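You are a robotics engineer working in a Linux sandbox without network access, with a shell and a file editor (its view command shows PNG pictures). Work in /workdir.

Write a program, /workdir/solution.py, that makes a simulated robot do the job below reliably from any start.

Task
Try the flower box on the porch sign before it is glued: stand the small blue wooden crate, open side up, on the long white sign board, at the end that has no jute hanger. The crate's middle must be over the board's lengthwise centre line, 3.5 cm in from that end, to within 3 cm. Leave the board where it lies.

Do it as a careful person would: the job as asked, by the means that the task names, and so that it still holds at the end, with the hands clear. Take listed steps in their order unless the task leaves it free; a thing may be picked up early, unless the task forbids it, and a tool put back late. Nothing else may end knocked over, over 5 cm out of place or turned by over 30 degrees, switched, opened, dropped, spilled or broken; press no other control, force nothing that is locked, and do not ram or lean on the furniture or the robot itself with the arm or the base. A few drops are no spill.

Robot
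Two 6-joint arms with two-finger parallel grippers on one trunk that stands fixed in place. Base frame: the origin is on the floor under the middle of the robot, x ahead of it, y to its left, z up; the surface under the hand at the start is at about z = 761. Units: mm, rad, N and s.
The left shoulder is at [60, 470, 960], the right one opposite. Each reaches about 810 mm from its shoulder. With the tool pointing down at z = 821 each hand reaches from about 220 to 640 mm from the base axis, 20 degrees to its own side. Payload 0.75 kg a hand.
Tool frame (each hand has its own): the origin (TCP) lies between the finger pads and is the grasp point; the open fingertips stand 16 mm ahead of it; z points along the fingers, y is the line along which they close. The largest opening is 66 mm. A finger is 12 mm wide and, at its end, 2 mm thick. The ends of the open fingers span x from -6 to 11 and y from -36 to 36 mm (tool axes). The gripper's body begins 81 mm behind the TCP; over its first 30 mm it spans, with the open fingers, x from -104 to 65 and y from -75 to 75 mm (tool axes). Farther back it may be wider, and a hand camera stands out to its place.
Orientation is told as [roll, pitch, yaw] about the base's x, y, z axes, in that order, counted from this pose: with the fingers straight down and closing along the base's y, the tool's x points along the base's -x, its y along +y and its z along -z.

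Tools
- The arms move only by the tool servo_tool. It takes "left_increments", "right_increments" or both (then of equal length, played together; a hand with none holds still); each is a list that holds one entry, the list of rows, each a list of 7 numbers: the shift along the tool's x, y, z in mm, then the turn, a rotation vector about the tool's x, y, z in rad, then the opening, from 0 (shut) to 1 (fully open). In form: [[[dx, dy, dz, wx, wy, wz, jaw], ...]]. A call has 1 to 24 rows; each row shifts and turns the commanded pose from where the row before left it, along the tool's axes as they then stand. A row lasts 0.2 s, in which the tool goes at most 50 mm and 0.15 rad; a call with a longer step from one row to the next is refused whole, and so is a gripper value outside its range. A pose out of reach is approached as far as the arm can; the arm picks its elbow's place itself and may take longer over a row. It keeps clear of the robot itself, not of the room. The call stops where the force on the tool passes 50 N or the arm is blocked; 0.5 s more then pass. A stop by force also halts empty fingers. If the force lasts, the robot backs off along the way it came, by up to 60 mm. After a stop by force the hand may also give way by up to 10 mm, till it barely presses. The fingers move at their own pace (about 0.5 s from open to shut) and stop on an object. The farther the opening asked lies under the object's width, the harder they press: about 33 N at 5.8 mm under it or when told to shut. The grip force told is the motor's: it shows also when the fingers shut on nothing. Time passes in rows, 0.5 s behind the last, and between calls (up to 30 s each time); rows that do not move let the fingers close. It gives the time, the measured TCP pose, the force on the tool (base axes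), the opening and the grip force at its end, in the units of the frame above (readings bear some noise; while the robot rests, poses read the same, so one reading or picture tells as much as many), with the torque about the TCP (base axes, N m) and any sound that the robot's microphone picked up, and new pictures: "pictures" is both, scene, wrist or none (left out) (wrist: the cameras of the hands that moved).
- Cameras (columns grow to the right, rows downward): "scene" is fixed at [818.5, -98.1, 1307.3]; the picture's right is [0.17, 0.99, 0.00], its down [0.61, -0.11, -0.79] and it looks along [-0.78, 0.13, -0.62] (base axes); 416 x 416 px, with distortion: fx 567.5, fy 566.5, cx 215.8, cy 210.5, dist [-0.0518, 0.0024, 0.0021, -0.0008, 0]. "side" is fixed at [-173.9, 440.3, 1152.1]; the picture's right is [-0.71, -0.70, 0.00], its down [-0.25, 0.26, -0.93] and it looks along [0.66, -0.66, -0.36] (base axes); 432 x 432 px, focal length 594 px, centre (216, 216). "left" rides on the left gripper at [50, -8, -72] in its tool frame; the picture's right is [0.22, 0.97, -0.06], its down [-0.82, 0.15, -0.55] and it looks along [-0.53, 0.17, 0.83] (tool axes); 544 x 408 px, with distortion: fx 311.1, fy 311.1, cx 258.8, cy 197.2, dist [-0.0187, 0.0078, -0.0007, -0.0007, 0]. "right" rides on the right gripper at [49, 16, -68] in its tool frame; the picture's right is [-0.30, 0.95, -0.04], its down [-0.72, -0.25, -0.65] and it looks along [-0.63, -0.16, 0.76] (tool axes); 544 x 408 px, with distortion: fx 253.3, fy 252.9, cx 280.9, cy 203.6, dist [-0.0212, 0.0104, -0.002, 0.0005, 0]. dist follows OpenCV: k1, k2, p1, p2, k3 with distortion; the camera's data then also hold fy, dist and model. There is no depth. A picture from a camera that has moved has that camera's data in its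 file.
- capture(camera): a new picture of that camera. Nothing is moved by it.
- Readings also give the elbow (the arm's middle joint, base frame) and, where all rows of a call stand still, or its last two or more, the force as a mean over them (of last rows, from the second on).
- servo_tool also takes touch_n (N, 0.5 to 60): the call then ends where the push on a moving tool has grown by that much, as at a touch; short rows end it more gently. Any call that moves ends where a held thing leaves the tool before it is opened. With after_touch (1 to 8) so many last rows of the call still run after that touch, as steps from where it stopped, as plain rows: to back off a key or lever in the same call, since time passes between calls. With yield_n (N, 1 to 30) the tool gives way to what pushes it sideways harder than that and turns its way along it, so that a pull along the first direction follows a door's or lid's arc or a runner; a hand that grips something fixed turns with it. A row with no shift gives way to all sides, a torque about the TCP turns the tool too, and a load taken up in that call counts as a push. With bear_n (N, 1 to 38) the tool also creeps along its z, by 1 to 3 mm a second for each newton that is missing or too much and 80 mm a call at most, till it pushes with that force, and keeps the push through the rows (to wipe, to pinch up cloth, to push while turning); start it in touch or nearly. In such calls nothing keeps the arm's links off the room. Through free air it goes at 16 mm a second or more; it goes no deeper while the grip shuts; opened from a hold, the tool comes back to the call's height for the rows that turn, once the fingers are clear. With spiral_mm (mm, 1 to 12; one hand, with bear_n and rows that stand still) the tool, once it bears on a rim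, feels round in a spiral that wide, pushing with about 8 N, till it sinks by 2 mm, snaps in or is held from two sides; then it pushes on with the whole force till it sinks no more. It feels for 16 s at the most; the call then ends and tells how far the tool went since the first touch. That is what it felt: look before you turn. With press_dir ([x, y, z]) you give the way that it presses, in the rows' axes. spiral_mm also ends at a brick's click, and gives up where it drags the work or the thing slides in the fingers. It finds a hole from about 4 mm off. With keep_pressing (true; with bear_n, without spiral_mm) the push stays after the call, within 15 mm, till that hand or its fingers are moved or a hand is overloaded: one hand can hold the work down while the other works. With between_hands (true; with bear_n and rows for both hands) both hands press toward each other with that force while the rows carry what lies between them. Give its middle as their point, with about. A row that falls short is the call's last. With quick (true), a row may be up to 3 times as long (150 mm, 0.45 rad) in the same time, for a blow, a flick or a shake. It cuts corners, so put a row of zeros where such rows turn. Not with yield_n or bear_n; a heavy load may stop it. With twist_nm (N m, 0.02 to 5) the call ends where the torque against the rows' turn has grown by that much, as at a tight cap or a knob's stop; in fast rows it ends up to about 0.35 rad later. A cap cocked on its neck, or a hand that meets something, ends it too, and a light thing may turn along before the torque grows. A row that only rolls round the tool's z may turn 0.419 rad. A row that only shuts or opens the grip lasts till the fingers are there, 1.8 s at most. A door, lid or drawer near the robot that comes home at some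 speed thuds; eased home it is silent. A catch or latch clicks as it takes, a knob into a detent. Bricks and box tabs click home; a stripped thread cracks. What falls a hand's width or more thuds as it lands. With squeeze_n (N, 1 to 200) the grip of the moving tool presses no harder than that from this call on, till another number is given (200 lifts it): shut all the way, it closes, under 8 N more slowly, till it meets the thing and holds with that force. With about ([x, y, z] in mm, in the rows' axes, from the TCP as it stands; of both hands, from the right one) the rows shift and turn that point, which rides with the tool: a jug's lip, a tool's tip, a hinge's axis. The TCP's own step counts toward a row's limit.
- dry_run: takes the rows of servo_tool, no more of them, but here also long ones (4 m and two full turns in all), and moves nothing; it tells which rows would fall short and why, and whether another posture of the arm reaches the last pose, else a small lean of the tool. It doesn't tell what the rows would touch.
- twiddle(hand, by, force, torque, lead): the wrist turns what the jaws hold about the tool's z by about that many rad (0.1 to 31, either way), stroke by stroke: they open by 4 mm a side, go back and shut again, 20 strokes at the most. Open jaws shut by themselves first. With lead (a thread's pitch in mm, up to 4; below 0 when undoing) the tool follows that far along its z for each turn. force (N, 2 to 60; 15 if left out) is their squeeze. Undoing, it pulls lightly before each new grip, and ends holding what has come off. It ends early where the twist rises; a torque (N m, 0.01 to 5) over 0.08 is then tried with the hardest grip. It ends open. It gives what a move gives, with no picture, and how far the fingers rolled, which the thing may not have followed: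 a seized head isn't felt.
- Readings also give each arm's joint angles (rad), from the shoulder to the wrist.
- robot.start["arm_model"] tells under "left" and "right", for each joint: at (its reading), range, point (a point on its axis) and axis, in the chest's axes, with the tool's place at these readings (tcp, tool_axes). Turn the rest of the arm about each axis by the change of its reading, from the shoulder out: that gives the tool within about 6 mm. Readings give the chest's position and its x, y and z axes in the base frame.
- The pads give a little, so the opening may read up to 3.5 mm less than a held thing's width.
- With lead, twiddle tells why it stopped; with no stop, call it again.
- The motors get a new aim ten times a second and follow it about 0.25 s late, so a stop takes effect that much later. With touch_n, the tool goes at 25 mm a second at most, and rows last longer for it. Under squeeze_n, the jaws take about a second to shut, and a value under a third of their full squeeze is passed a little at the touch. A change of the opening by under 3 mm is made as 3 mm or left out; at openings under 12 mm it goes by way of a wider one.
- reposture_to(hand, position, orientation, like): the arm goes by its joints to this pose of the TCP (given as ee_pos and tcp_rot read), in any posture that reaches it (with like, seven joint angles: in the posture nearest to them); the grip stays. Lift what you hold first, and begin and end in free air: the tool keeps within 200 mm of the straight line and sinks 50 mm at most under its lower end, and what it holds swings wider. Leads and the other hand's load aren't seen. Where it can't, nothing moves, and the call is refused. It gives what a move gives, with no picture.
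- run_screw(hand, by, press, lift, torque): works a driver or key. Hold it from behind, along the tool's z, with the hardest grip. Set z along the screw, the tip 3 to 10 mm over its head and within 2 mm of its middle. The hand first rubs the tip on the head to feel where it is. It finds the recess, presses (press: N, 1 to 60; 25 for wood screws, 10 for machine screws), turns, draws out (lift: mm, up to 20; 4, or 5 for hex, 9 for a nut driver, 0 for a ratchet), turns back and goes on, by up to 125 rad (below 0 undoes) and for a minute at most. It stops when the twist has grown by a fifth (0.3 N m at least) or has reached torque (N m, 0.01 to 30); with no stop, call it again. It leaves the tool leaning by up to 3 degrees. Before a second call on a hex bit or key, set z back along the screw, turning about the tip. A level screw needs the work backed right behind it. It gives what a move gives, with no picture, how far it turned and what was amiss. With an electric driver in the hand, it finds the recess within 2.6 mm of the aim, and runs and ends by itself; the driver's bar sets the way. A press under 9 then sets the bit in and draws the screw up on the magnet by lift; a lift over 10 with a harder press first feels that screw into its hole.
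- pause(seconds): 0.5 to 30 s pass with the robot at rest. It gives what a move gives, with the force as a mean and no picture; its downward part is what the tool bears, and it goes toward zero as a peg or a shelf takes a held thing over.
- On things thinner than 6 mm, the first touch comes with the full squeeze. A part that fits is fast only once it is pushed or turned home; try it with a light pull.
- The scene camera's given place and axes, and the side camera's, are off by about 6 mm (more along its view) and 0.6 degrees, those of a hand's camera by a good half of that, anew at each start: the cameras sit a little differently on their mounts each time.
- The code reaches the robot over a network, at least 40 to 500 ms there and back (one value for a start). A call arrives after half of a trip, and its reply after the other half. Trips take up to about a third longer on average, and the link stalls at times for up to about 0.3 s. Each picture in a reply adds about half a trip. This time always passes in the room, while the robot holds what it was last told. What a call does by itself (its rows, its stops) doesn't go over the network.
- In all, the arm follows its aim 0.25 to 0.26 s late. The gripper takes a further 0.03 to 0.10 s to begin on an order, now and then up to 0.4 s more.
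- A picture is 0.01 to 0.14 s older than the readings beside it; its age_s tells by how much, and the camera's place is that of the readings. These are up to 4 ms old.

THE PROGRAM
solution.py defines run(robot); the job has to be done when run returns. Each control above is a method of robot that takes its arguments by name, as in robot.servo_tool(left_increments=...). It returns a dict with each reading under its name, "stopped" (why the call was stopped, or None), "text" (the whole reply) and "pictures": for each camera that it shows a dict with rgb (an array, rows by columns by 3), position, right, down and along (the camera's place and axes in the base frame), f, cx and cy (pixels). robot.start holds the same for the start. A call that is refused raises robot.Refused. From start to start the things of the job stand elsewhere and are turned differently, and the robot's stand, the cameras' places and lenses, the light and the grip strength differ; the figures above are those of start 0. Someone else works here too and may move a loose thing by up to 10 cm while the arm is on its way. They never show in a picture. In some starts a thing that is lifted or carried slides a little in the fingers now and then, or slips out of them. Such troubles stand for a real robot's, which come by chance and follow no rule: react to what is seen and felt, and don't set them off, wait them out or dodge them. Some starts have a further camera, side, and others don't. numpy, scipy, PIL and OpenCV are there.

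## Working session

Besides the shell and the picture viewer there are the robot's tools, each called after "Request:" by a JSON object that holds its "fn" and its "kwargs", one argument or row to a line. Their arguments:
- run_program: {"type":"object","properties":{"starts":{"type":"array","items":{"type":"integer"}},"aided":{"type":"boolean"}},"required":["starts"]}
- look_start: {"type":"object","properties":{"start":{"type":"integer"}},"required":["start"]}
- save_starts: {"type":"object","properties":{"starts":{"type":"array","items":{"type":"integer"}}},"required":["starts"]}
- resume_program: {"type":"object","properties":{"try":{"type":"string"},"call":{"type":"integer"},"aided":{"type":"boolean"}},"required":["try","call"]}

Start 0 reads:
clock: 0.0
left_ee_pos: [334.0, 119.1, 1003.5]
left_tcp_rot: [0.01, 0.009, -0.002]
left_contact_force: [-0.2, 0.8, -0.1]
left_ft_torque: [0.01, 0.01, 0.01]
left_width: 66.0
left_finger_force: 0.0
left_joint angles: [0.908, 0.311, 0.0, 1.34, 0.0, 1.504, 0.906]
left_elbow: [152.0, 353.1, 1226.9]
right_ee_pos: [326.0, -137.8, 1006.0]
right_tcp_rot: [-0.01, 0.005, 0.0]
right_contact_force: [0.2, 0.8, -0.3]
right_ft_torque: [-0.01, -0.02, 0.02]
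right_width: 66.0
right_finger_force: 0.0
right_joint angles: [0.895, 0.243, 0.0, 1.433, -0.002, 1.478, 0.895]
right_elbow: [141.1, -368.9, 1236.9]
chest position: [0.2, 0.0, 960.0]
chest axes: [[1.0, -0.0004, 0.0], [0.0004, 1.0, 0.0], [0.0, 0.0, 1.0]]
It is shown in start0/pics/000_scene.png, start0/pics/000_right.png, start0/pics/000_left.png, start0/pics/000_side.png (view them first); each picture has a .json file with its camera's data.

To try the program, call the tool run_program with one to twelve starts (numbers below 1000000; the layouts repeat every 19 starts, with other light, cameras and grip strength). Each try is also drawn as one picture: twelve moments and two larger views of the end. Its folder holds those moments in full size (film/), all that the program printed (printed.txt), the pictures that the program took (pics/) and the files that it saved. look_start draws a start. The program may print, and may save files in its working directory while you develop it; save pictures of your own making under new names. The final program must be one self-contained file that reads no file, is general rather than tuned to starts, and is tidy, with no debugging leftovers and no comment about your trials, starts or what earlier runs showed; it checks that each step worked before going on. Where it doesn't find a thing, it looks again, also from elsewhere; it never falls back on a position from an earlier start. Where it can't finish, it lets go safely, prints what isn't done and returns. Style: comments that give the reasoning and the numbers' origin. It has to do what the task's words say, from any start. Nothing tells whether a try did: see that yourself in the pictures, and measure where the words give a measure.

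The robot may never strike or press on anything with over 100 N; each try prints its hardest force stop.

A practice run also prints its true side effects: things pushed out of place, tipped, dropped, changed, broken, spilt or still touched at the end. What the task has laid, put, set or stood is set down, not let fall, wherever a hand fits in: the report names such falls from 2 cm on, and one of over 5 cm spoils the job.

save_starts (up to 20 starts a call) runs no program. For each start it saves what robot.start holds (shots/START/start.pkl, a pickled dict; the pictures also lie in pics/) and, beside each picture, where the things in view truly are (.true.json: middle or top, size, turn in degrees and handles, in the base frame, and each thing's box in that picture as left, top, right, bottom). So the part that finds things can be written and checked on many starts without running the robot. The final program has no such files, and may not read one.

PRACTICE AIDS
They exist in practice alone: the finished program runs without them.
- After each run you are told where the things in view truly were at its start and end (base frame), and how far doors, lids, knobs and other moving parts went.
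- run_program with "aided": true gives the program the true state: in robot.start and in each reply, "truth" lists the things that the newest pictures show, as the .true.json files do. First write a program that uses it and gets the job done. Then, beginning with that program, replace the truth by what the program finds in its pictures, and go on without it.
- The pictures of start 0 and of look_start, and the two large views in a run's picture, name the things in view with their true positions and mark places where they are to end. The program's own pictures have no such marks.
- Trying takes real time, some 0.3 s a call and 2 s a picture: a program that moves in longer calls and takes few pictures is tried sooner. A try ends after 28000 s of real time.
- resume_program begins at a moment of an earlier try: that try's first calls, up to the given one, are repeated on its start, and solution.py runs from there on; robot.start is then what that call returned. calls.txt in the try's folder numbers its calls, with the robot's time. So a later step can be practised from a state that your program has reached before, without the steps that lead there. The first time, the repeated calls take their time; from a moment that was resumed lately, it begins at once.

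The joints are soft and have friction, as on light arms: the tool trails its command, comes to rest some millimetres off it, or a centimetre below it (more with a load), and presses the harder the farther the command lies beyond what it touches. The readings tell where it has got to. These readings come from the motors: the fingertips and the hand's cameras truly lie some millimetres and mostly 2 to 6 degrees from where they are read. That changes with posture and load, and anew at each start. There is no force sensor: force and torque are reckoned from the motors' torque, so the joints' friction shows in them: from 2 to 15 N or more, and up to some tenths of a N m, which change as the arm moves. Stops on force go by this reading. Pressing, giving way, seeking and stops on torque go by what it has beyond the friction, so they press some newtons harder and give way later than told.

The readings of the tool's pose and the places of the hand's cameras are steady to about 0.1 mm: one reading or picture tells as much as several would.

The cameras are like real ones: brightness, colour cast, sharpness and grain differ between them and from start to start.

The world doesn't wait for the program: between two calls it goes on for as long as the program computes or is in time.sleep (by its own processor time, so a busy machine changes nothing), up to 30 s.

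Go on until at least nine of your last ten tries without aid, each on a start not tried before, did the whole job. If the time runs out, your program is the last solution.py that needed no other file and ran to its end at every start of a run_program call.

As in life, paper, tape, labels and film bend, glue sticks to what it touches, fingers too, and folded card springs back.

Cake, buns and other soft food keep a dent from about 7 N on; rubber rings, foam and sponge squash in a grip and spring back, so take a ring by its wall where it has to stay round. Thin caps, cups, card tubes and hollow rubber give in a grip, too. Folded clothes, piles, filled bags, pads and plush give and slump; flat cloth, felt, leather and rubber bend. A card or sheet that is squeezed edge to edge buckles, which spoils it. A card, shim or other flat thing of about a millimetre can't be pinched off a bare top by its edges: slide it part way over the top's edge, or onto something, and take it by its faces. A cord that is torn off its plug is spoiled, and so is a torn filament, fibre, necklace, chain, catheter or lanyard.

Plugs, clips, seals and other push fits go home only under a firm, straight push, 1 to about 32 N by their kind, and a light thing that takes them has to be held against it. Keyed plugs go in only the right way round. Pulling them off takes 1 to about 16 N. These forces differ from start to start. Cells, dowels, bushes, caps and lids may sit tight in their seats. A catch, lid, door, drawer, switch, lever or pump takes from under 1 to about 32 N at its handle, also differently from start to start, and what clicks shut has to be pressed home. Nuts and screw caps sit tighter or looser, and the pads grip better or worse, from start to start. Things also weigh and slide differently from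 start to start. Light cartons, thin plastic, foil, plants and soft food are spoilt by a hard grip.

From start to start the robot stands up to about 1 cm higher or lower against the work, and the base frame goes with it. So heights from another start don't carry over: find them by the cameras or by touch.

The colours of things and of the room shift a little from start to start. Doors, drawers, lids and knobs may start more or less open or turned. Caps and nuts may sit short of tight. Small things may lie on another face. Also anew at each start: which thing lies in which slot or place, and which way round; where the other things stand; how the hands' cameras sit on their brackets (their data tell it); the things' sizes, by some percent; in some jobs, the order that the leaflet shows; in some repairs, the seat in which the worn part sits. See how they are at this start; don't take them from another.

```bash
cd /workdir; ls -laR . | head -60; for f in start0/pics/*.json; do echo $f; cat $f; echo; done; nproc; python3 -V
```

```text
.:
total 16
drwxr-xr-x  4 agent agent 4096 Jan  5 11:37 .
drwxr-xr-x 22 root  root  4096 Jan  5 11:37 ..
drwxr-xr-x  2 agent agent 4096 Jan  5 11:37 pics
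drwxr-xr-x  3 agent agent 4096 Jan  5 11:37 start0

./pics:
total 8
drwxr-xr-x 2 agent agent 4096 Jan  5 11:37 .
drwxr-xr-x 4 agent agent 4096 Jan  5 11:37 ..

./start0:
total 12
drwxr-xr-x 3 agent agent 4096 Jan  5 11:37 .
drwxr-xr-x 4 agent agent 4096 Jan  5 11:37 ..
drwxr-xr-x 2 agent agent 4096 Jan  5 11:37 pics

./start0/pics:
total 1184
drwxr-xr-x 2 agent agent   4096 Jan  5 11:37 .
drwxr-xr-x 3 agent agent   4096 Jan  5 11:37 ..
-rw-r--r-- 1 agent agent    276 Jan  1  1970 000_left.json
-rw-r--r-- 1 agent agent 297574 Jan  1  1970 000_left.png
-rw-r--r-- 1 agent agent    274 Jan  1  1970 000_right.json
-rw-r--r-- 1 agent agent 356220 Jan  1  1970 000_right.png
-rw-r--r-- 1 agent agent    273 Jan  1  1970 000_scene.json
-rw-r--r-- 1 agent agent 208721 Jan  1  1970 000_scene.png
-rw-r--r-- 1 agent agent    197 Jan  1  1970 000_side.json
-rw-r--r-- 1 agent agent 321566 Jan  1  1970 000_side.png
start0/pics/000_left.json
{"position": [283.6, 110.4, 1075.1], "right": [-0.2186, 0.9732, 0.0716], "down": [0.8248, 0.1451, 0.5465], "along": [0.5214, 0.1785, -0.8344], "f": 311.1, "cx": 258.8, "cy": 197.2, "fy": 311.1, "dist": [-0.0187, 0.0078, -0.0007, -0.0007, 0], "model": "radial", "age_s": 0.092}
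start0/pics/000_right.json
{"position": [278.1, -121.9, 1074.5], "right": [0.2981, 0.954, 0.0309], "down": [0.7226, -0.2467, 0.6457], "along": [0.6237, -0.1701, -0.763], "f": 253.3, "cx": 280.9, "cy": 203.6, "fy": 252.9, "dist": [-0.0212, 0.0104, -0.002, 0.0005, 0], "model": "radial", "age_s": 0.103}
start0/pics/000_scene.json
{"position": [818.5, -98.1, 1307.3], "right": [0.1708, 0.9853, 0.0], "down": [0.6074, -0.1053, -0.7874], "along": [-0.7758, 0.1345, -0.6165], "f": 567.5, "cx": 215.8, "cy": 210.5, "fy": 566.5, "dist": [-0.0518, 0.0024, 0.0021, -0.0008, 0], "model": "radial", "age_s": 0.11}
start0/pics/000_side.json
{"position": [-173.9, 440.3, 1152.1], "right": [-0.7105, -0.7037, 0.0], "down": [-0.2541, 0.2565, -0.9325], "along": [0.6562, -0.6626, -0.3611], "f": 593.5, "cx": 216.0, "cy": 216.0, "age_s": 0.09}
2
Python 3.13.15
```

View /workdir/start0/pics/000_scene.png

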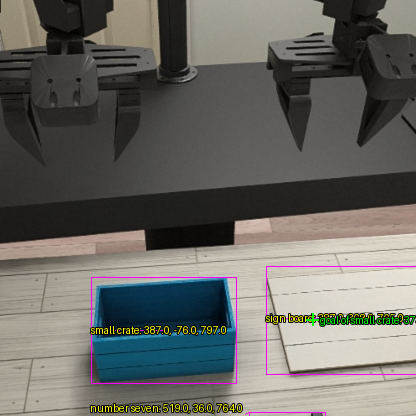

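View /workdir/start0/pics/000_right.png

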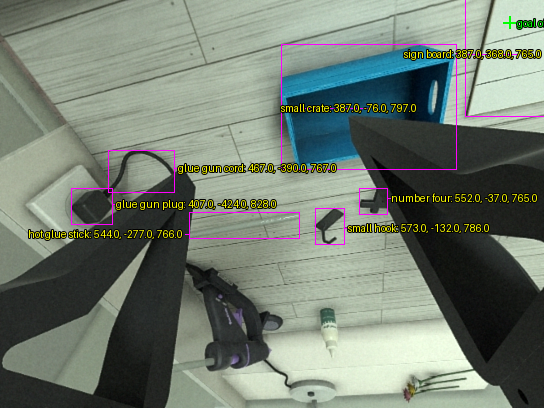

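View /workdir/start0/pics/000_left.png

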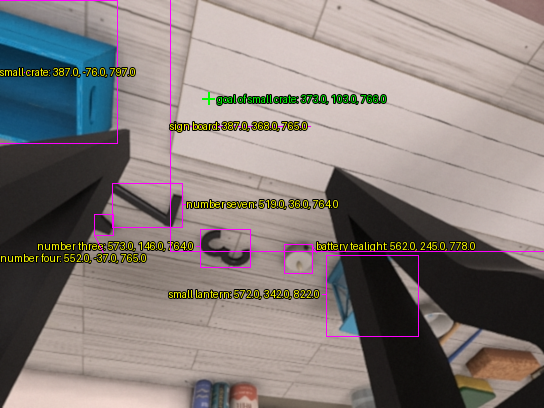

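View /workdir/start0/pics/000_side.png

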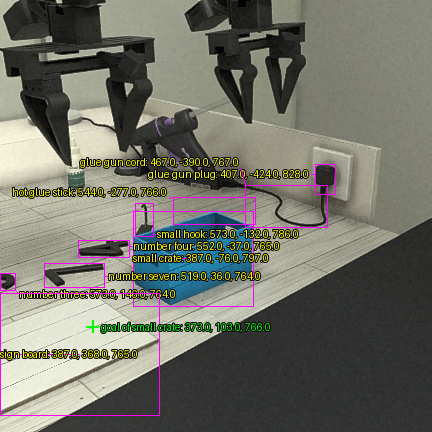

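Request:
{"fn": "save_starts", "kwargs": {
  "starts": [0,1,2,3,4,5,6,7,8,9,10,11,12,13,14,15,16,17,18]
}}

```text
shots/0: start.pkl, pics/000_scene.true.json, pics/000_right.true.json, pics/000_left.true.json, pics/000_side.true.json
shots/1: start.pkl, pics/000_scene.true.json, pics/000_right.true.json, pics/000_left.true.json, pics/000_side.true.json
shots/2: start.pkl, pics/000_scene.true.json, pics/000_right.true.json, pics/000_left.true.json, pics/000_side.true.json
shots/3: start.pkl, pics/000_scene.true.json, pics/000_right.true.json, pics/000_left.true.json, pics/000_side.true.json
shots/4: start.pkl, pics/000_scene.true.json, pics/000_right.true.json, pics/000_left.true.json, pics/000_side.true.json
shots/5: start.pkl, pics/000_scene.true.json, pics/000_right.true.json, pics/000_left.true.json, pics/000_side.true.json
shots/6: start.pkl, pics/000_scene.true.json, pics/000_right.true.json, pics/000_left.true.json, pics/000_side.true.json
shots/7: start.pkl, pics/000_scene.true.json, pics/000_right.true.json, pics/000_left.true.json, pics/000_side.true.json
shots/8: start.pkl, pics/000_scene.true.json, pics/000_right.true.json, pics/000_left.true.json, pics/000_side.true.json
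shots/9: start.pkl, pics/000_scene.true.json, pics/000_right.true.json, pics/000_left.true.json, pics/000_side.true.json
shots/10: start.pkl, pics/000_scene.true.json, pics/000_right.true.json, pics/000_left.true.json, pics/000_side.true.json
shots/11: start.pkl, pics/000_scene.true.json, pics/000_right.true.json, pics/000_left.true.json, pics/000_side.true.json
shots/12: start.pkl, pics/000_scene.true.json, pics/000_right.true.json, pics/000_left.true.json, pics/000_side.true.json
shots/13: start.pkl, pics/000_scene.true.json, pics/000_right.true.json, pics/000_left.true.json, pics/000_side.true.json
shots/14: start.pkl, pics/000_scene.true.json, pics/000_right.true.json, pics/000_left.true.json, pics/000_side.true.json
shots/15: start.pkl, pics/000_scene.true.json, pics/000_right.true.json, pics/000_left.true.json, pics/000_side.true.json
shots/16: start.pkl, pics/000_scene.true.json, pics/000_right.true.json, pics/000_left.true.json, pics/000_side.true.json
shots/17: start.pkl, pics/000_scene.true.json, pics/000_right.true.json, pics/000_left.true.json, pics/000_side.true.json
shots/18: start.pkl, pics/000_scene.true.json, pics/000_right.true.json, pics/000_left.true.json, pics/000_side.true.json
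```

```bash
cd /workdir; ls shots/0 shots/0/pics; for f in shots/0/pics/*.true.json; do echo $f; cat $f; echo; done; python3 -c "
import pickle,pprint
d=pickle.load(open('shots/0/start.pkl','rb'))
for k,v in d.items():
    if k=='pictures':
        for c,p in v.items(): print(c,{a:(b if a!='rgb' else b.shape) for a,b in p.items()})
    else: print(k); pprint.pprint(v)
"
```

```text
shots/0:
pics
start.pkl

shots/0/pics:
000_left.json
000_left.png
000_left.true.json
000_right.json
000_right.png
000_right.true.json
000_scene.json
000_scene.png
000_scene.true.json
000_side.json
000_side.png
000_side.true.json
shots/0/pics/000_left.true.json
{"time_s": 0.0, "things": [{"name": "small crate", "centre": [387.0, -76.0, 797.0], "size": [151.0, 81.0, 72.0], "yaw": -93.0, "tilt": 0, "foot_top_z": [761.0, 833.0], "box": [-31, 0, 117, 143]}, {"name": "sign board foot end", "top": [373.0, 103.0, 766.0], "size": [80.0, 150.0], "yaw": -93.0}, {"name": "number seven", "centre": [519.0, 36.0, 764.0], "size": [47.0, 81.0, 7.0], "yaw": -8.0, "tilt": 0, "foot_top_z": [761.0, 767.0], "box": [112, 183, 182, 227]}, {"name": "glue gun plug", "centre": [407.0, -424.0, 828.0], "size": [32.0, 51.0, 43.0], "yaw": 177.0, "tilt": 90, "foot_top_z": [803.0, 854.0]}, {"name": "small hook", "centre": [573.0, -132.0, 786.0], "size": [50.0, 22.0, 51.0], "yaw": -51.0, "tilt": 0, "foot_top_z": [760.0, 812.0]}, {"name": "number three", "centre": [573.0, 146.0, 764.0], "size": [44.0, 73.0, 7.0], "yaw": -26.0, "tilt": 0, "foot_top_z": [761.0, 768.0], "box": [200, 229, 250, 267]}, {"name": "number four", "centre": [552.0, -37.0, 765.0], "size": [52.0, 79.0, 7.0], "yaw": -17.0, "tilt": 0, "foot_top_z": [761.0, 768.0], "box": [94, 214, 113, 235]}, {"name": "hot glue stick", "centre": [544.0, -277.0, 766.0], "size":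 [11.0, 11.0, 200.0], "yaw": -1.0, "tilt": 90, "foot_top_z": [759.0, 773.0]}, {"name": "battery tealight", "centre": [562.0, 245.0, 778.0], "size": [37.0, 37.0, 35.0], "yaw": -97.0, "tilt": 0, "foot_top_z": [761.0, 796.0], "box": [284, 244, 312, 273]}, {"name": "sign board", "centre": [387.0, 368.0, 765.0], "size": [610.0, 151.0, 8.0], "yaw": -93.0, "tilt": 0, "foot_top_z": [761.0, 769.0], "box": [170, -3, 547, 251]}, {"name": "glue gun cord", "centre": [467.0, -390.0, 767.0], "corners": [[607.0, -421.0, 767.0], [391.0, -347.0, 764.0], [383.0, -389.0, 765.0], [607.0, -421.0, 767.0]], "top_z": 804.0}, {"name": "small lantern", "centre": [572.0, 342.0, 822.0], "size": [72.0, 72.0, 123.0], "yaw": -93.0, "tilt": 0, "foot_top_z": [761.0, 884.0], "box": [326, 255, 418, 336]}]}
shots/0/pics/000_right.true.json
{"time_s": 0.0, "things": [{"name": "small crate", "centre": [387.0, -76.0, 797.0], "size": [151.0, 81.0, 72.0], "yaw": -93.0, "tilt": 0, "foot_top_z": [761.0, 833.0], "box": [281, 44, 456, 169]}, {"name": "sign board foot end", "top": [373.0, 103.0, 766.0], "size": [80.0, 150.0], "yaw": -93.0}, {"name": "number seven", "centre": [519.0, 36.0, 764.0], "size": [47.0, 81.0, 7.0], "yaw": -8.0, "tilt": 0, "foot_top_z": [761.0, 767.0]}, {"name": "glue gun plug", "centre": [407.0, -424.0, 828.0], "size": [32.0, 51.0, 43.0], "yaw": 177.0, "tilt": 90, "foot_top_z": [803.0, 854.0], "box": [71, 188, 112, 224]}, {"name": "small hook", "centre": [573.0, -132.0, 786.0], "size": [50.0, 22.0, 51.0], "yaw": -51.0, "tilt": 0, "foot_top_z": [760.0, 812.0], "box": [315, 208, 344, 244]}, {"name": "number three", "centre": [573.0, 146.0, 764.0], "size": [44.0, 73.0, 7.0], "yaw": -26.0, "tilt": 0, "foot_top_z": [761.0, 768.0]}, {"name": "number four", "centre": [552.0, -37.0, 765.0], "size": [52.0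, 79.0, 7.0], "yaw": -17.0, "tilt": 0, "foot_top_z": [761.0, 768.0], "box": [359, 188, 387, 214]}, {"name": "hot glue stick", "centre": [544.0, -277.0, 766.0], "size": [11.0, 11.0, 200.0], "yaw": -1.0, "tilt": 90, "foot_top_z": [759.0, 773.0], "box": [189, 212, 299, 238]}, {"name": "battery tealight", "centre": [562.0, 245.0, 778.0], "size": [37.0, 37.0, 35.0], "yaw": -97.0, "tilt": 0, "foot_top_z": [761.0, 796.0]}, {"name": "sign board", "centre": [387.0, 368.0, 765.0], "size": [610.0, 151.0, 8.0], "yaw": -93.0, "tilt": 0, "foot_top_z": [761.0, 769.0], "box": [465, -13, 569, 116]}, {"name": "glue gun cord", "centre": [467.0, -390.0, 767.0], "corners": [[607.0, -421.0, 767.0], [391.0, -347.0, 764.0], [383.0, -389.0, 765.0], [607.0, -421.0, 767.0]], "top_z": 804.0, "box": [108, 150, 174, 192]}, {"name": "small lantern", "centre": [572.0, 342.0, 822.0], "size": [72.0, 72.0, 123.0], "yaw": -93.0, "tilt": 0, "foot_top_z": [761.0, 884.0]}]}
shots/0/pics/000_scene.true.json
{"time_s": 0.0, "things": [{"name": "small crate", "centre": [387.0, -76.0, 797.0], "size": [151.0, 81.0, 72.0], "yaw": -93.0, "tilt": 0, "foot_top_z": [761.0, 833.0], "box": [91, 277, 236, 383]}, {"name": "sign board foot end", "top": [373.0, 103.0, 766.0], "size": [80.0, 150.0], "yaw": -93.0}, {"name": "number seven", "centre": [519.0, 36.0, 764.0], "size": [47.0, 81.0, 7.0], "yaw": -8.0, "tilt": 0, "foot_top_z": [761.0, 767.0], "box": [249, 412, 325, 428]}, {"name": "glue gun plug", "centre": [407.0, -424.0, 828.0], "size": [32.0, 51.0, 43.0], "yaw": 177.0, "tilt": 90, "foot_top_z": [803.0, 854.0]}, {"name": "small hook", "centre": [573.0, -132.0, 786.0], "size": [50.0, 22.0, 51.0], "yaw": -51.0, "tilt": 0, "foot_top_z": [760.0, 812.0]}, {"name": "number three", "centre": [573.0, 146.0, 764.0], "size": [44.0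, 73.0, 7.0], "yaw": -26.0, "tilt": 0, "foot_top_z": [761.0, 768.0]}, {"name": "number four", "centre": [552.0, -37.0, 765.0], "size": [52.0, 79.0, 7.0], "yaw": -17.0, "tilt": 0, "foot_top_z": [761.0, 768.0]}, {"name": "hot glue stick", "centre": [544.0, -277.0, 766.0], "size": [11.0, 11.0, 200.0], "yaw": -1.0, "tilt": 90, "foot_top_z": [759.0, 773.0]}, {"name": "battery tealight", "centre": [562.0, 245.0, 778.0], "size": [37.0, 37.0, 35.0], "yaw": -97.0, "tilt": 0, "foot_top_z": [761.0, 796.0]}, {"name": "sign board", "centre": [387.0, 368.0, 765.0], "size": [610.0, 151.0, 8.0], "yaw": -93.0, "tilt": 0, "foot_top_z": [761.0, 769.0], "box": [266, 266, 433, 374]}, {"name": "glue gun cord", "centre": [467.0, -390.0, 767.0], "corners": [[607.0, -421.0, 767.0], [391.0, -347.0, 764.0], [383.0, -389.0, 765.0], [607.0, -421.0, 767.0]], "top_z": 804.0}, {"name": "small lantern", "centre": [572.0, 342.0, 822.0], "size": [72.0, 72.0, 123.0], "yaw": -93.0, "tilt": 0, "foot_top_z": [761.0, 884.0]}]}
shots/0/pics/000_side.true.json
{"time_s": 0.0, "things": [{"name": "small crate", "centre": [387.0, -76.0, 797.0], "size": [151.0, 81.0, 72.0], "yaw": -93.0, "tilt": 0, "foot_top_z": [761.0, 833.0], "box": [133, 211, 253, 306]}, {"name": "sign board foot end", "top": [373.0, 103.0, 766.0], "size": [80.0, 150.0], "yaw": -93.0}, {"name": "number seven", "centre": [519.0, 36.0, 764.0], "size": [47.0, 81.0, 7.0], "yaw": -8.0, "tilt": 0, "foot_top_z": [761.0, 767.0], "box": [44, 263, 104, 287]}, {"name": "glue gun plug", "centre": [407.0, -424.0, 828.0], "size": [32.0, 51.0, 43.0], "yaw": 177.0, "tilt": 90, "foot_top_z": [803.0, 854.0], "box": [315, 164, 335, 194]}, {"name": "small hook", "centre": [573.0, -132.0, 786.0], "size": [50.0, 22.0, 51.0], "yaw": -51.0, "tilt": 0, "foot_top_z": [760.0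, 812.0], "box": [135, 203, 153, 236]}, {"name": "number three", "centre": [573.0, 146.0, 764.0], "size": [44.0, 73.0, 7.0], "yaw": -26.0, "tilt": 0, "foot_top_z": [761.0, 768.0], "box": [0, 273, 15, 290]}, {"name": "number four", "centre": [552.0, -37.0, 765.0], "size": [52.0, 79.0, 7.0], "yaw": -17.0, "tilt": 0, "foot_top_z": [761.0, 768.0], "box": [78, 240, 129, 257]}, {"name": "hot glue stick", "centre": [544.0, -277.0, 766.0], "size": [11.0, 11.0, 200.0], "yaw": -1.0, "tilt": 90, "foot_top_z": [759.0, 773.0], "box": [173, 197, 255, 224]}, {"name": "battery tealight", "centre": [562.0, 245.0, 778.0], "size": [37.0, 37.0, 35.0], "yaw": -97.0, "tilt": 0, "foot_top_z": [761.0, 796.0]}, {"name": "sign board", "centre": [387.0, 368.0, 765.0], "size": [610.0, 151.0, 8.0], "yaw": -93.0, "tilt": 0, "foot_top_z": [761.0, 769.0], "box": [0, 293, 159, 415]}, {"name": "glue gun cord", "centre": [467.0, -390.0, 767.0], "corners": [[607.0, -421.0, 767.0], [391.0, -347.0, 764.0], [383.0, -389.0, 765.0], [607.0, -421.0, 767.0]], "top_z": 804.0, "box": [245, 185, 327, 227]}, {"name": "small lantern", "centre": [572.0, 342.0, 822.0], "size": [72.0, 72.0, 123.0], "yaw": -93.0, "tilt": 0, "foot_top_z": [761.0, 884.0]}]}
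stopped
None
text
('clock: 0.0\n'
 'left_ee_pos: [334.0, 119.1, 1003.5]\n'
 'left_tcp_rot: [0.01, 0.009, -0.002]\n'
 'left_contact_force: [-0.2, 0.8, -0.1]\n'
 'left_ft_torque: [0.01, 0.01, 0.01]\n'
 'left_width: 66.0\n'
 'left_finger_force: 0.0\n'
 'left_joint angles: [0.908, 0.311, 0.0, 1.34, 0.0, 1.504, 0.906]\n'
 'left_elbow: [152.0, 353.1, 1226.9]\n'
 'right_ee_pos: [326.0, -137.8, 1006.0]\n'
 'right_tcp_rot: [-0.01, 0.005, 0.0]\n'
 'right_contact_force: [0.2, 0.8, -0.3]\n'
 'right_ft_torque: [-0.01, -0.02, 0.02]\n'
 'right_width: 66.0\n'
 'right_finger_force: 0.0\n'
 'right_joint angles: [0.895, 0.243, 0.0, 1.433, -0.002, 1.478, 0.895]\n'
 'right_elbow: [141.1, -368.9, 1236.9]\n'
 'chest position: [0.2, 0.0, 960.0]\n'
 'chest axes: [[1.0, -0.0004, 0.0], [0.0004, 1.0, 0.0], [0.0, 0.0, 1.0]]')
clock
0.0
left_ee_pos
[334.0, 119.1, 1003.5]
left_tcp_rot
[0.01, 0.009, -0.002]
left_contact_force
[-0.2, 0.8, -0.1]
left_ft_torque
[0.01, 0.01, 0.01]
left_width
66.0
left_finger_force
0.0
left_joint angles
[0.908, 0.311, 0.0, 1.34, 0.0, 1.504, 0.906]
left_elbow
[152.0, 353.1, 1226.9]
right_ee_pos
[326.0, -137.8, 1006.0]
right_tcp_rot
[-0.01, 0.005, 0.0]
right_contact_force
[0.2, 0.8, -0.3]
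right_ft_torque
[-0.01, -0.02, 0.02]
right_width
66.0
right_finger_force
0.0
right_joint angles
[0.895, 0.243, 0.0, 1.433, -0.002, 1.478, 0.895]
right_elbow
[141.1, -368.9, 1236.9]
chest position
[0.2, 0.0, 960.0]
chest axes
[[1.0, -0.0004, 0.0], [0.0004, 1.0, 0.0], [0.0, 0.0, 1.0]]
scene {'position': array([ 818.5,  -98.1, 1307.3]), 'right': array([0.1708, 0.9853, 0.    ]), 'down': array([ 0.6074, -0.1053, -0.7874]), 'along': array([-0.7758,  0.1345, -0.6165]), 'f': 567.5, 'cx': 215.8, 'cy': 210.5, 'fy': 566.5, 'dist': array([-0.0518,  0.0024,  0.0021, -0.0008,  0.    ]), 'model': 'radial', 'age_s': 0.11, 'rgb': (416, 416, 3)}
right {'position': array([ 278.1, -121.9, 1074.5]), 'right': array([0.2981, 0.954 , 0.0309]), 'down': array([ 0.7226, -0.2467,  0.6457]), 'along': array([ 0.6237, -0.1701, -0.763 ]), 'f': 253.3, 'cx': 280.9, 'cy': 203.6, 'fy': 252.9, 'dist': array([-0.0212,  0.0104, -0.002 ,  0.0005,  0.    ]), 'model': 'radial', 'age_s': 0.103, 'rgb': (408, 544, 3)}
left {'position': array([ 283.6,  110.4, 1075.1]), 'right': array([-0.2186,  0.9732,  0.0716]), 'down': array([0.8248, 0.1451, 0.5465]), 'along': array([ 0.5214,  0.1785, -0.8344]), 'f': 311.1, 'cx': 258.8, 'cy': 197.2, 'fy': 311.1, 'dist': array([-0.0187,  0.0078, -0.0007, -0.0007,  0.    ]), 'model': 'radial', 'age_s': 0.092, 'rgb': (408, 544, 3)}
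side {'position': array([-173.9,  440.3, 1152.1]), 'right': array([-0.7105, -0.7037,  0.    ]), 'down': array([-0.2541,  0.2565, -0.9325]), 'along': array([ 0.6562, -0.6626, -0.3611]), 'f': 593.5, 'cx': 216.0, 'cy': 216.0, 'age_s': 0.09, 'rgb': (432, 432, 3)}
arm_model
{'left': {'at': [0.90809, 0.31119, 0.0, 1.34059, 0.00017, 1.50378, 0.90617],
          'axis': [[0.0, 0.0, -1.0],
                   [0.7883, 0.6153, 0.0],
                   [0.0, 0.0, 0.0],
                   [0.7883, 0.6153, 0.0],
                   [-0.6133, 0.7857, 0.0809],
                   [0.7883, 0.6153, -0.0001],
                   [0.0086, -0.0108, 0.9999]],
          'point': [[60.0, 470.0, -48.1],
                    [60.0, 470.0, 0.0],
                    [60.0, 470.0, 0.0],
                    [151.4, 352.9, 267.4],
                    [274.1, 195.8, 251.2],
                    [335.4, 117.2, 243.1],
                    [334.5, 118.3, 138.4]],
          'range': [[-3.05433, 3.05433],
                    [-1.81514, 1.22173],
                    [0.0, 0.0],
                    [0.03491, 3.10669],
                    [-3.05433, 3.05433],
                    [-1.8326, 2.19911],
                    [-3.05433, 3.05433]],
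          'slides': [False, False, False, False, False, False, False],
          'tcp': [333.7, 119.4, 43.4],
          'tool_axes': [[-1.0, 0.001, 0.0079],
                        [0.0011, 0.9999, 0.0108],
                        [-0.0078, 0.0108, -0.9999]]},
 'right': {'at': [0.89605, 0.24225, 0.0, 1.43292, -0.00105, 1.47812, 0.89483],
           'axis': [[0.0, 0.0, 1.0],
                    [-0.7809, 0.6247, 0.0],
                    [0.0, 0.0, 0.0],
                    [-0.7809, 0.6247, 0.0],
                    [0.6213, 0.7766, -0.1042],
                    [-0.7809, 0.6246, -0.001],
                    [-0.0065, -0.0098, -0.9999]],
           'point': [[60.0, -470.0, -48.0],
                     [60.0, -470.0, 0.0],
                     [60.0, -470.0, 0.0],
                     [141.1, -368.7, 277.0],
                     [265.3, -213.3, 256.1],
                     [327.5, -135.7, 245.7],
                     [326.8, -136.7, 141.0]],
           'range': [[-3.05433, 3.05433],
                     [-1.81514, 1.22173],
                     [0.0, 0.0],
                     [0.03491, 3.10669],
                     [-3.05433, 3.05433],
                     [-1.8326, 2.19911],
                     [-3.05433, 3.05433]],
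           'slides': [False, False, False, False, False, False, False],
           'tcp': [326.2, -137.6, 46.0],
           'tool_axes': [[-1.0, -0.0006, 0.0057],
                         [-0.0006, 1.0, -0.0097],
                         [-0.0057, -0.0097, -0.9999]]}}
```

```bash
cd /workdir; cat > summ.py <<'E'
import pickle,json,sys,glob,os
import numpy as np
for s in sorted(int(x) for x in os.listdir('shots')):
    d=pickle.load(open(f'shots/{s}/start.pkl','rb'))
    T={}
    for f in glob.glob(f'shots/{s}/pics/*.true.json'):
        for t in json.load(open(f))['things']: T[t['name']]=t
    c=T['small crate'];b=T['sign board'];g=T.get('sign board foot end')
    print(s,list(d['pictures']),'crate',c['centre'],c['size'],c['yaw'],c['tilt'],'board',b['centre'],b['size'],b['yaw'],'goal',g and g['top'], 'scene',d['pictures']['scene']['position'], d['left_ee_pos'],d['right_ee_pos'])
    print('    ',[ (k,v['centre'][:2]) for k,v in T.items() if k not in('small crate','sign board','sign board foot end')])
E
python3 summ.py
python3 -c "
from PIL import Image
for cam,sz in (('scene',(416,416)),('left',(544,408)),('right',(544,408)),('side',(432,432))):
    W=5 if sz[0]<500 else 4
    M=Image.new('RGB',(sz[0]*W,sz[1]*(20//W)))
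    for s in range(19):
        try: im=Image.open(f'shots/{s}/pics/000_{cam}.png')
        except: continue
        M.paste(im,((s%W)*sz[0],(s//W)*sz[1]))
    M.save(f'm_{cam}.png')
"
```

```text
0 ['scene', 'right', 'left', 'side'] crate [387.0, -76.0, 797.0] [151.0, 81.0, 72.0] -93.0 0 board [387.0, 368.0, 765.0] [610.0, 151.0, 8.0] -93.0 goal [373.0, 103.0, 766.0] scene [ 818.5  -98.1 1307.3] [334.0, 119.1, 1003.5] [326.0, -137.8, 1006.0]
     [('number seven', [519.0, 36.0]), ('glue gun plug', [407.0, -424.0]), ('small hook', [573.0, -132.0]), ('number three', [573.0, 146.0]), ('number four', [552.0, -37.0]), ('hot glue stick', [544.0, -277.0]), ('battery tealight', [562.0, 245.0]), ('glue gun cord', [467.0, -390.0]), ('small lantern', [572.0, 342.0])]
1 ['scene', 'right', 'left', 'side'] crate [400.0, -238.0, 805.0] [151.0, 81.0, 72.0] -96.0 0 board [432.0, 319.0, 773.0] [610.0, 151.0, 8.0] -96.0 goal [407.0, 55.0, 773.0] scene [-175.6 -496.7 1275.5] [348.2, 62.5, 958.2] [351.9, -225.6, 963.3]
     [('small hook', [495.0, -182.0]), ('glue gun plug', [420.0, -474.0]), ('number three', [559.0, 69.0]), ('hot glue stick', [563.0, -332.0]), ('glue gun cord', [481.0, -442.0]), ('battery tealight', [592.0, 180.0]), ('tool drawer', [445.0, -71.0]), ('number seven', [621.0, 9.0]), ('number four', [618.0, -99.0]), ('lantern ring', [650.0, 279.0]), ('lantern door', [617.0, 284.0]), ('small lantern', [650.0, 279.0]), ('glue gun switch', [703.0, -434.0])]
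2 ['scene', 'right', 'left', 'side'] crate [283.0, -119.0, 789.0] [151.0, 81.0, 72.0] -94.0 0 board [392.0, 334.0, 757.0] [610.0, 151.0, 8.0] -94.0 goal [374.0, 70.0, 758.0] scene [ 747.6  -90.8 1398.8] [393.1, 141.1, 932.4] [391.9, -220.1, 1006.6]
     [('number three', [535.0, 136.0]), ('tealight switch', [559.0, 207.0]), ('battery tealight', [579.0, 208.0]), ('number seven', [553.0, 21.0]), ('lantern ring', [541.0, 370.0]), ('number four', [469.0, -86.0]), ('glue gun plug', [401.0, -459.0]), ('small lantern', [541.0, 370.0]), ('small hook', [538.0, -115.0]), ('hot glue stick', [705.0, -423.0]), ('glue gun cord', [462.0, -425.0]), ('tool drawer', [415.0, -56.0])]
3 ['scene', 'right', 'left', 'side'] crate [376.0, -71.0, 799.0] [151.0, 81.0, 72.0] -97.0 0 board [433.0, 400.0, 767.0] [610.0, 151.0, 8.0] -97.0 goal [403.0, 137.0, 767.0] scene [ 780.5 -213.4 1334.7] [323.5, 145.5, 1041.4] [336.5, -110.2, 1037.1]
     [('glue gun plug', [405.0, -392.0]), ('number three', [547.0, 168.0]), ('number seven', [535.0, 62.0]), ('number four', [553.0, -8.0]), ('small hook', [589.0, -100.0]), ('hot glue stick', [551.0, -253.0]), ('glue gun cord', [466.0, -361.0]), ('lantern door', [578.0, 397.0]), ('battery tealight', [619.0, 319.0]), ('small lantern', [611.0, 401.0])]
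4 ['scene', 'right', 'left', 'side'] crate [411.0, -58.0, 805.0] [151.0, 81.0, 72.0] -96.0 0 board [510.0, 345.0, 773.0] [610.0, 151.0, 8.0] -96.0 goal [485.0, 81.0, 774.0] scene [ 931.9   -3.5 1311.7] [319.9, 151.5, 1019.6] [332.9, -120.1, 1033.7]
     [('small hook', [605.0, -170.0]), ('battery tealight', [628.0, 272.0]), ('number seven', [617.0, 22.0]), ('tool drawer', [523.0, -46.0]), ('number four', [677.0, -86.0]), ('hot glue stick', [641.0, -306.0]), ('number three', [683.0, 110.0])]
5 ['scene', 'right', 'left', 'side'] crate [298.0, 12.0, 799.0] [151.0, 81.0, 72.0] -90.0 0 board [377.0, 563.0, 767.0] [610.0, 151.0, 8.0] -90.0 goal [378.0, 298.0, 768.0] scene [ 684.4 -357.7 1815.5] [300.4, 377.5, 1024.8] [288.5, 12.2, 942.0]
     [('glue gun plug', [443.0, -227.0]), ('glue gun cord', [501.0, -189.0]), ('hot glue stick', [571.0, -72.0]), ('small hook', [586.0, 72.0]), ('battery tealight', [507.0, 481.0]), ('lantern ring', [548.0, 600.0]), ('number seven', [512.0, 242.0]), ('lantern door', [517.0, 589.0]), ('number four', [566.0, 201.0]), ('small lantern', [548.0, 600.0]), ('number three', [590.0, 381.0])]
6 ['scene', 'right', 'left', 'side'] crate [405.0, -113.0, 790.0] [151.0, 81.0, 72.0] -86.0 0 board [334.0, 398.0, 758.0] [610.0, 151.0, 8.0] -86.0 goal [352.0, 134.0, 759.0] scene [ 785.5 -164.3 1367.5] [392.7, 140.7, 941.0] [372.0, -191.2, 1012.5]
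     [('number three', [524.0, 202.0]), ('number seven', [536.0, 78.0]), ('battery tealight', [502.0, 280.0]), ('small hook', [500.0, -104.0]), ('number four', [578.0, 13.0]), ('lantern ring', [518.0, 412.0]), ('hot glue stick', [746.0, -309.0]), ('glue gun cord', [505.0, -344.0]), ('small lantern', [518.0, 412.0]), ('lantern door', [486.0, 422.0])]
7 ['scene', 'right', 'left', 'side'] crate [351.0, -75.0, 803.0] [151.0, 81.0, 72.0] -88.0 0 board [438.0, 376.0, 771.0] [610.0, 151.0, 8.0] -88.0 goal [447.0, 111.0, 772.0] scene [ 669.7 -473.5 1344.7] [329.8, 128.4, 1011.7] [377.8, -178.8, 950.0]
     [('small hook', [574.0, -100.0]), ('glue gun plug', [529.0, -412.0]), ('glue gun cord', [585.0, -372.0]), ('hot glue stick', [652.0, -253.0]), ('tool drawer', [501.0, -10.0]), ('number seven', [596.0, 105.0]), ('number four', [640.0, -18.0]), ('lantern ring', [616.0, 386.0]), ('lantern door', [592.0, 363.0]), ('battery tealight', [646.0, 276.0]), ('number three', [677.0, 164.0]), ('small lantern', [616.0, 386.0])]
8 ['scene', 'right', 'left', 'side'] crate [388.0, -175.0, 801.0] [151.0, 81.0, 72.0] -95.0 0 board [438.0, 350.0, 769.0] [610.0, 151.0, 8.0] -95.0 goal [415.0, 86.0, 769.0] scene [ 722.4  145.7 1437.9] [342.2, 91.1, 977.0] [403.8, -187.7, 974.5]
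     [('small hook', [516.0, -173.0]), ('number four', [532.0, -74.0]), ('glue gun plug', [433.0, -443.0]), ('hot glue stick', [737.0, -413.0]), ('glue gun cord', [493.0, -410.0]), ('number three', [586.0, 121.0]), ('battery tealight', [552.0, 246.0]), ('tool drawer', [454.0, -41.0]), ('number seven', [633.0, 19.0]), ('lantern ring', [632.0, 308.0]), ('lantern door', [600.0, 320.0]), ('small lantern', [632.0, 308.0])]
9 ['scene', 'right', 'left', 'side'] crate [256.0, -84.0, 790.0] [151.0, 81.0, 72.0] -85.0 0 board [333.0, 399.0, 758.0] [610.0, 151.0, 8.0] -85.0 goal [355.0, 135.0, 759.0] scene [-373.7 -690.5 1480.8] [474.8, 314.3, 932.9] [393.5, -141.5, 958.6]
     [('lantern ring', [485.0, 426.0]), ('small lantern', [485.0, 426.0]), ('battery tealight', [465.0, 335.0]), ('tealight switch', [445.0, 331.0]), ('lantern door', [457.0, 446.0]), ('number three', [545.0, 224.0]), ('number seven', [535.0, 126.0]), ('glue stick stub', [592.0, 480.0]), ('glue gun plug', [462.0, -383.0]), ('hot glue stick', [578.0, -218.0]), ('number four', [536.0, 9.0]), ('small hook', [594.0, -55.0]), ('paint dish', [480.0, 557.0])]
10 ['scene', 'right', 'left', 'side'] crate [356.0, -164.0, 796.0] [151.0, 81.0, 72.0] -92.0 0 board [449.0, 383.0, 764.0] [610.0, 151.0, 8.0] -92.0 goal [440.0, 118.0, 765.0] scene [ 735.8 -218.5 1466.1] [392.1, 145.7, 969.5] [315.2, -160.7, 1033.2]
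     [('number three', [573.0, 155.0]), ('number four', [584.0, 1.0]), ('lantern ring', [594.0, 382.0]), ('lantern door', [561.0, 389.0]), ('small hook', [540.0, -121.0]), ('number seven', [656.0, 87.0]), ('small lantern', [594.0, 382.0]), ('battery tealight', [646.0, 278.0]), ('glue gun cord', [544.0, -373.0]), ('hot glue stick', [619.0, -259.0])]
11 ['scene', 'right', 'left', 'side'] crate [351.0, -235.0, 787.0] [151.0, 81.0, 72.0] -93.0 0 board [368.0, 310.0, 755.0] [610.0, 151.0, 8.0] -93.0 goal [354.0, 45.0, 756.0] scene [ 825.8 -589.7 1679. ] [345.7, 75.7, 1002.8] [328.2, -318.2, 943.1]
     [('glue gun plug', [389.0, -483.0]), ('small hook', [448.0, -183.0]), ('glue gun cord', [449.0, -448.0]), ('hot glue stick', [526.0, -335.0]), ('number three', [520.0, 141.0]), ('lantern ring', [530.0, 323.0]), ('number seven', [540.0, -4.0]), ('number four', [477.0, -90.0]), ('battery tealight', [545.0, 210.0]), ('lantern door', [497.0, 330.0]), ('small lantern', [530.0, 323.0]), ('glue gun switch', [671.0, -431.0]), ('hot glue gun', [758.0, -420.0])]
12 ['scene', 'right', 'left', 'side'] crate [332.0, -21.0, 793.0] [151.0, 81.0, 72.0] -88.0 0 board [398.0, 426.0, 761.0] [610.0, 151.0, 8.0] -88.0 goal [407.0, 161.0, 762.0] scene [ 820.8  -80.5 1350.7] [379.6, 296.8, 996.4] [349.2, -54.4, 960.5]
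     [('lantern ring', [552.0, 390.0]), ('small lantern', [552.0, 390.0]), ('lantern door', [526.0, 411.0]), ('small hook', [557.0, -80.0]), ('battery tealight', [598.0, 315.0]), ('number four', [598.0, -3.0]), ('number three', [622.0, 224.0]), ('glue gun plug', [487.0, -361.0]), ('hot glue stick', [611.0, -202.0]), ('glue gun cord', [544.0, -322.0]), ('paint dish', [554.0, 576.0]), ('glue stick stub', [661.0, 494.0])]
13 ['scene', 'right', 'left', 'side'] crate [447.0, -153.0, 795.0] [151.0, 81.0, 72.0] -84.0 0 board [400.0, 355.0, 763.0] [610.0, 151.0, 8.0] -84.0 goal [426.0, 91.0, 764.0] scene [ 799.    80.5 1435.7] [379.9, 173.1, 995.5] [416.4, -199.9, 959.8]
     [('small hook', [597.0, -171.0]), ('glue gun plug', [541.0, -426.0]), ('number three', [570.0, 172.0]), ('battery tealight', [554.0, 293.0]), ('lantern ring', [592.0, 380.0]), ('hot glue stick', [834.0, -340.0]), ('glue gun cord', [594.0, -382.0]), ('number seven', [562.0, 54.0]), ('lantern door', [560.0, 390.0]), ('small lantern', [592.0, 380.0]), ('number four', [664.0, -14.0]), ('paint dish', [545.0, 514.0])]
14 ['scene', 'right', 'left', 'side'] crate [297.0, -264.0, 789.0] [151.0, 81.0, 72.0] -94.0 0 board [349.0, 300.0, 757.0] [610.0, 151.0, 8.0] -94.0 goal [329.0, 36.0, 758.0] scene [-319.6 -381.  1323.5] [289.9, 4.5, 1038.3] [382.8, -358.7, 992.9]
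     [('glue gun plug', [353.0, -493.0]), ('glue gun cord', [414.0, -460.0]), ('hot glue stick', [657.0, -459.0]), ('small hook', [458.0, -195.0]), ('number four', [422.0, -107.0]), ('number three', [479.0, 75.0]), ('number seven', [509.0, -37.0]), ('hot glue gun', [724.0, -438.0]), ('glue gun trigger', [711.0, -442.0]), ('battery tealight', [518.0, 193.0]), ('glue gun dock', [704.0, -446.0]), ('lantern ring', [546.0, 314.0])]
15 ['scene', 'right', 'left', 'side'] crate [355.0, -80.0, 803.0] [151.0, 81.0, 72.0] -89.0 0 board [381.0, 378.0, 771.0] [610.0, 151.0, 8.0] -89.0 goal [387.0, 113.0, 772.0] scene [  15.9  359.6 1462.5] [420.9, 226.2, 978.7] [324.1, -143.2, 1007.9]
     [('lantern ring', [592.0, 363.0]), ('number three', [517.0, 181.0]), ('battery tealight', [563.0, 255.0]), ('lantern door', [559.0, 369.0]), ('small lantern', [592.0, 363.0]), ('number seven', [584.0, 125.0]), ('small hook', [560.0, -110.0]), ('glue gun plug', [464.0, -410.0]), ('number four', [589.0, 1.0]), ('hot glue stick', [588.0, -252.0]), ('paint dish', [538.0, 527.0]), ('tool drawer', [440.0, -8.0]), ('glue gun cord', [520.0, -371.0])]
16 ['scene', 'right', 'left', 'side'] crate [255.0, -19.0, 794.0] [151.0, 81.0, 72.0] -92.0 0 board [354.0, 388.0, 762.0] [610.0, 151.0, 8.0] -92.0 goal [347.0, 123.0, 763.0] scene [ 765.3   28.8 1365.3] [356.7, 265.2, 999.4] [335.7, -112.5, 976.9]
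     [('small hook', [459.0, -93.0]), ('lantern ring', [543.0, 409.0]), ('battery tealight', [478.0, 301.0]), ('lantern door', [513.0, 394.0]), ('number four', [467.0, 20.0]), ('number three', [504.0, 170.0]), ('small lantern', [543.0, 409.0]), ('hot glue stick', [528.0, -252.0]), ('glue gun plug', [395.0, -403.0]), ('tool drawer', [393.0, -1.0]), ('glue gun cord', [453.0, -367.0]), ('paint dish', [614.0, 525.0])]
17 ['scene', 'right', 'left', 'side'] crate [289.0, -78.0, 800.0] [151.0, 81.0, 72.0] -87.0 0 board [365.0, 370.0, 768.0] [610.0, 151.0, 8.0] -87.0 goal [378.0, 106.0, 769.0] scene [-113.3  499.5 1273.1] [384.7, 165.1, 966.6] [332.6, -121.0, 1007.9]
     [('number three', [543.0, 163.0]), ('tealight switch', [531.0, 254.0]), ('number seven', [501.0, 37.0]), ('battery tealight', [551.0, 252.0]), ('lantern door', [521.0, 389.0]), ('small lantern', [553.0, 379.0]), ('number four', [591.0, -5.0]), ('glue gun plug', [466.0, -416.0]), ('small hook', [608.0, -126.0]), ('hot glue stick', [588.0, -255.0]), ('glue gun cord', [522.0, -376.0]), ('paint dish', [518.0, 522.0])]
18 ['scene', 'right', 'left', 'side'] crate [381.0, -33.0, 799.0] [151.0, 81.0, 72.0] -84.0 0 board [366.0, 450.0, 767.0] [610.0, 151.0, 8.0] -84.0 goal [392.0, 186.0, 768.0] scene [ 777.3  296.8 1387. ] [408.7, 279.0, 1038.1] [351.7, -39.1, 996.8]
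     [('tealight switch', [481.0, 325.0]), ('battery tealight', [498.0, 335.0]), ('lantern door', [552.0, 422.0]), ('small hook', [556.0, -64.0]), ('small lantern', [570.0, 450.0]), ('number seven', [513.0, 127.0]), ('number three', [591.0, 259.0]), ('number four', [599.0, 116.0]), ('hot glue stick', [621.0, -163.0]), ('glue gun cord', [562.0, -286.0]), ('paint dish', [511.0, 610.0])]
```

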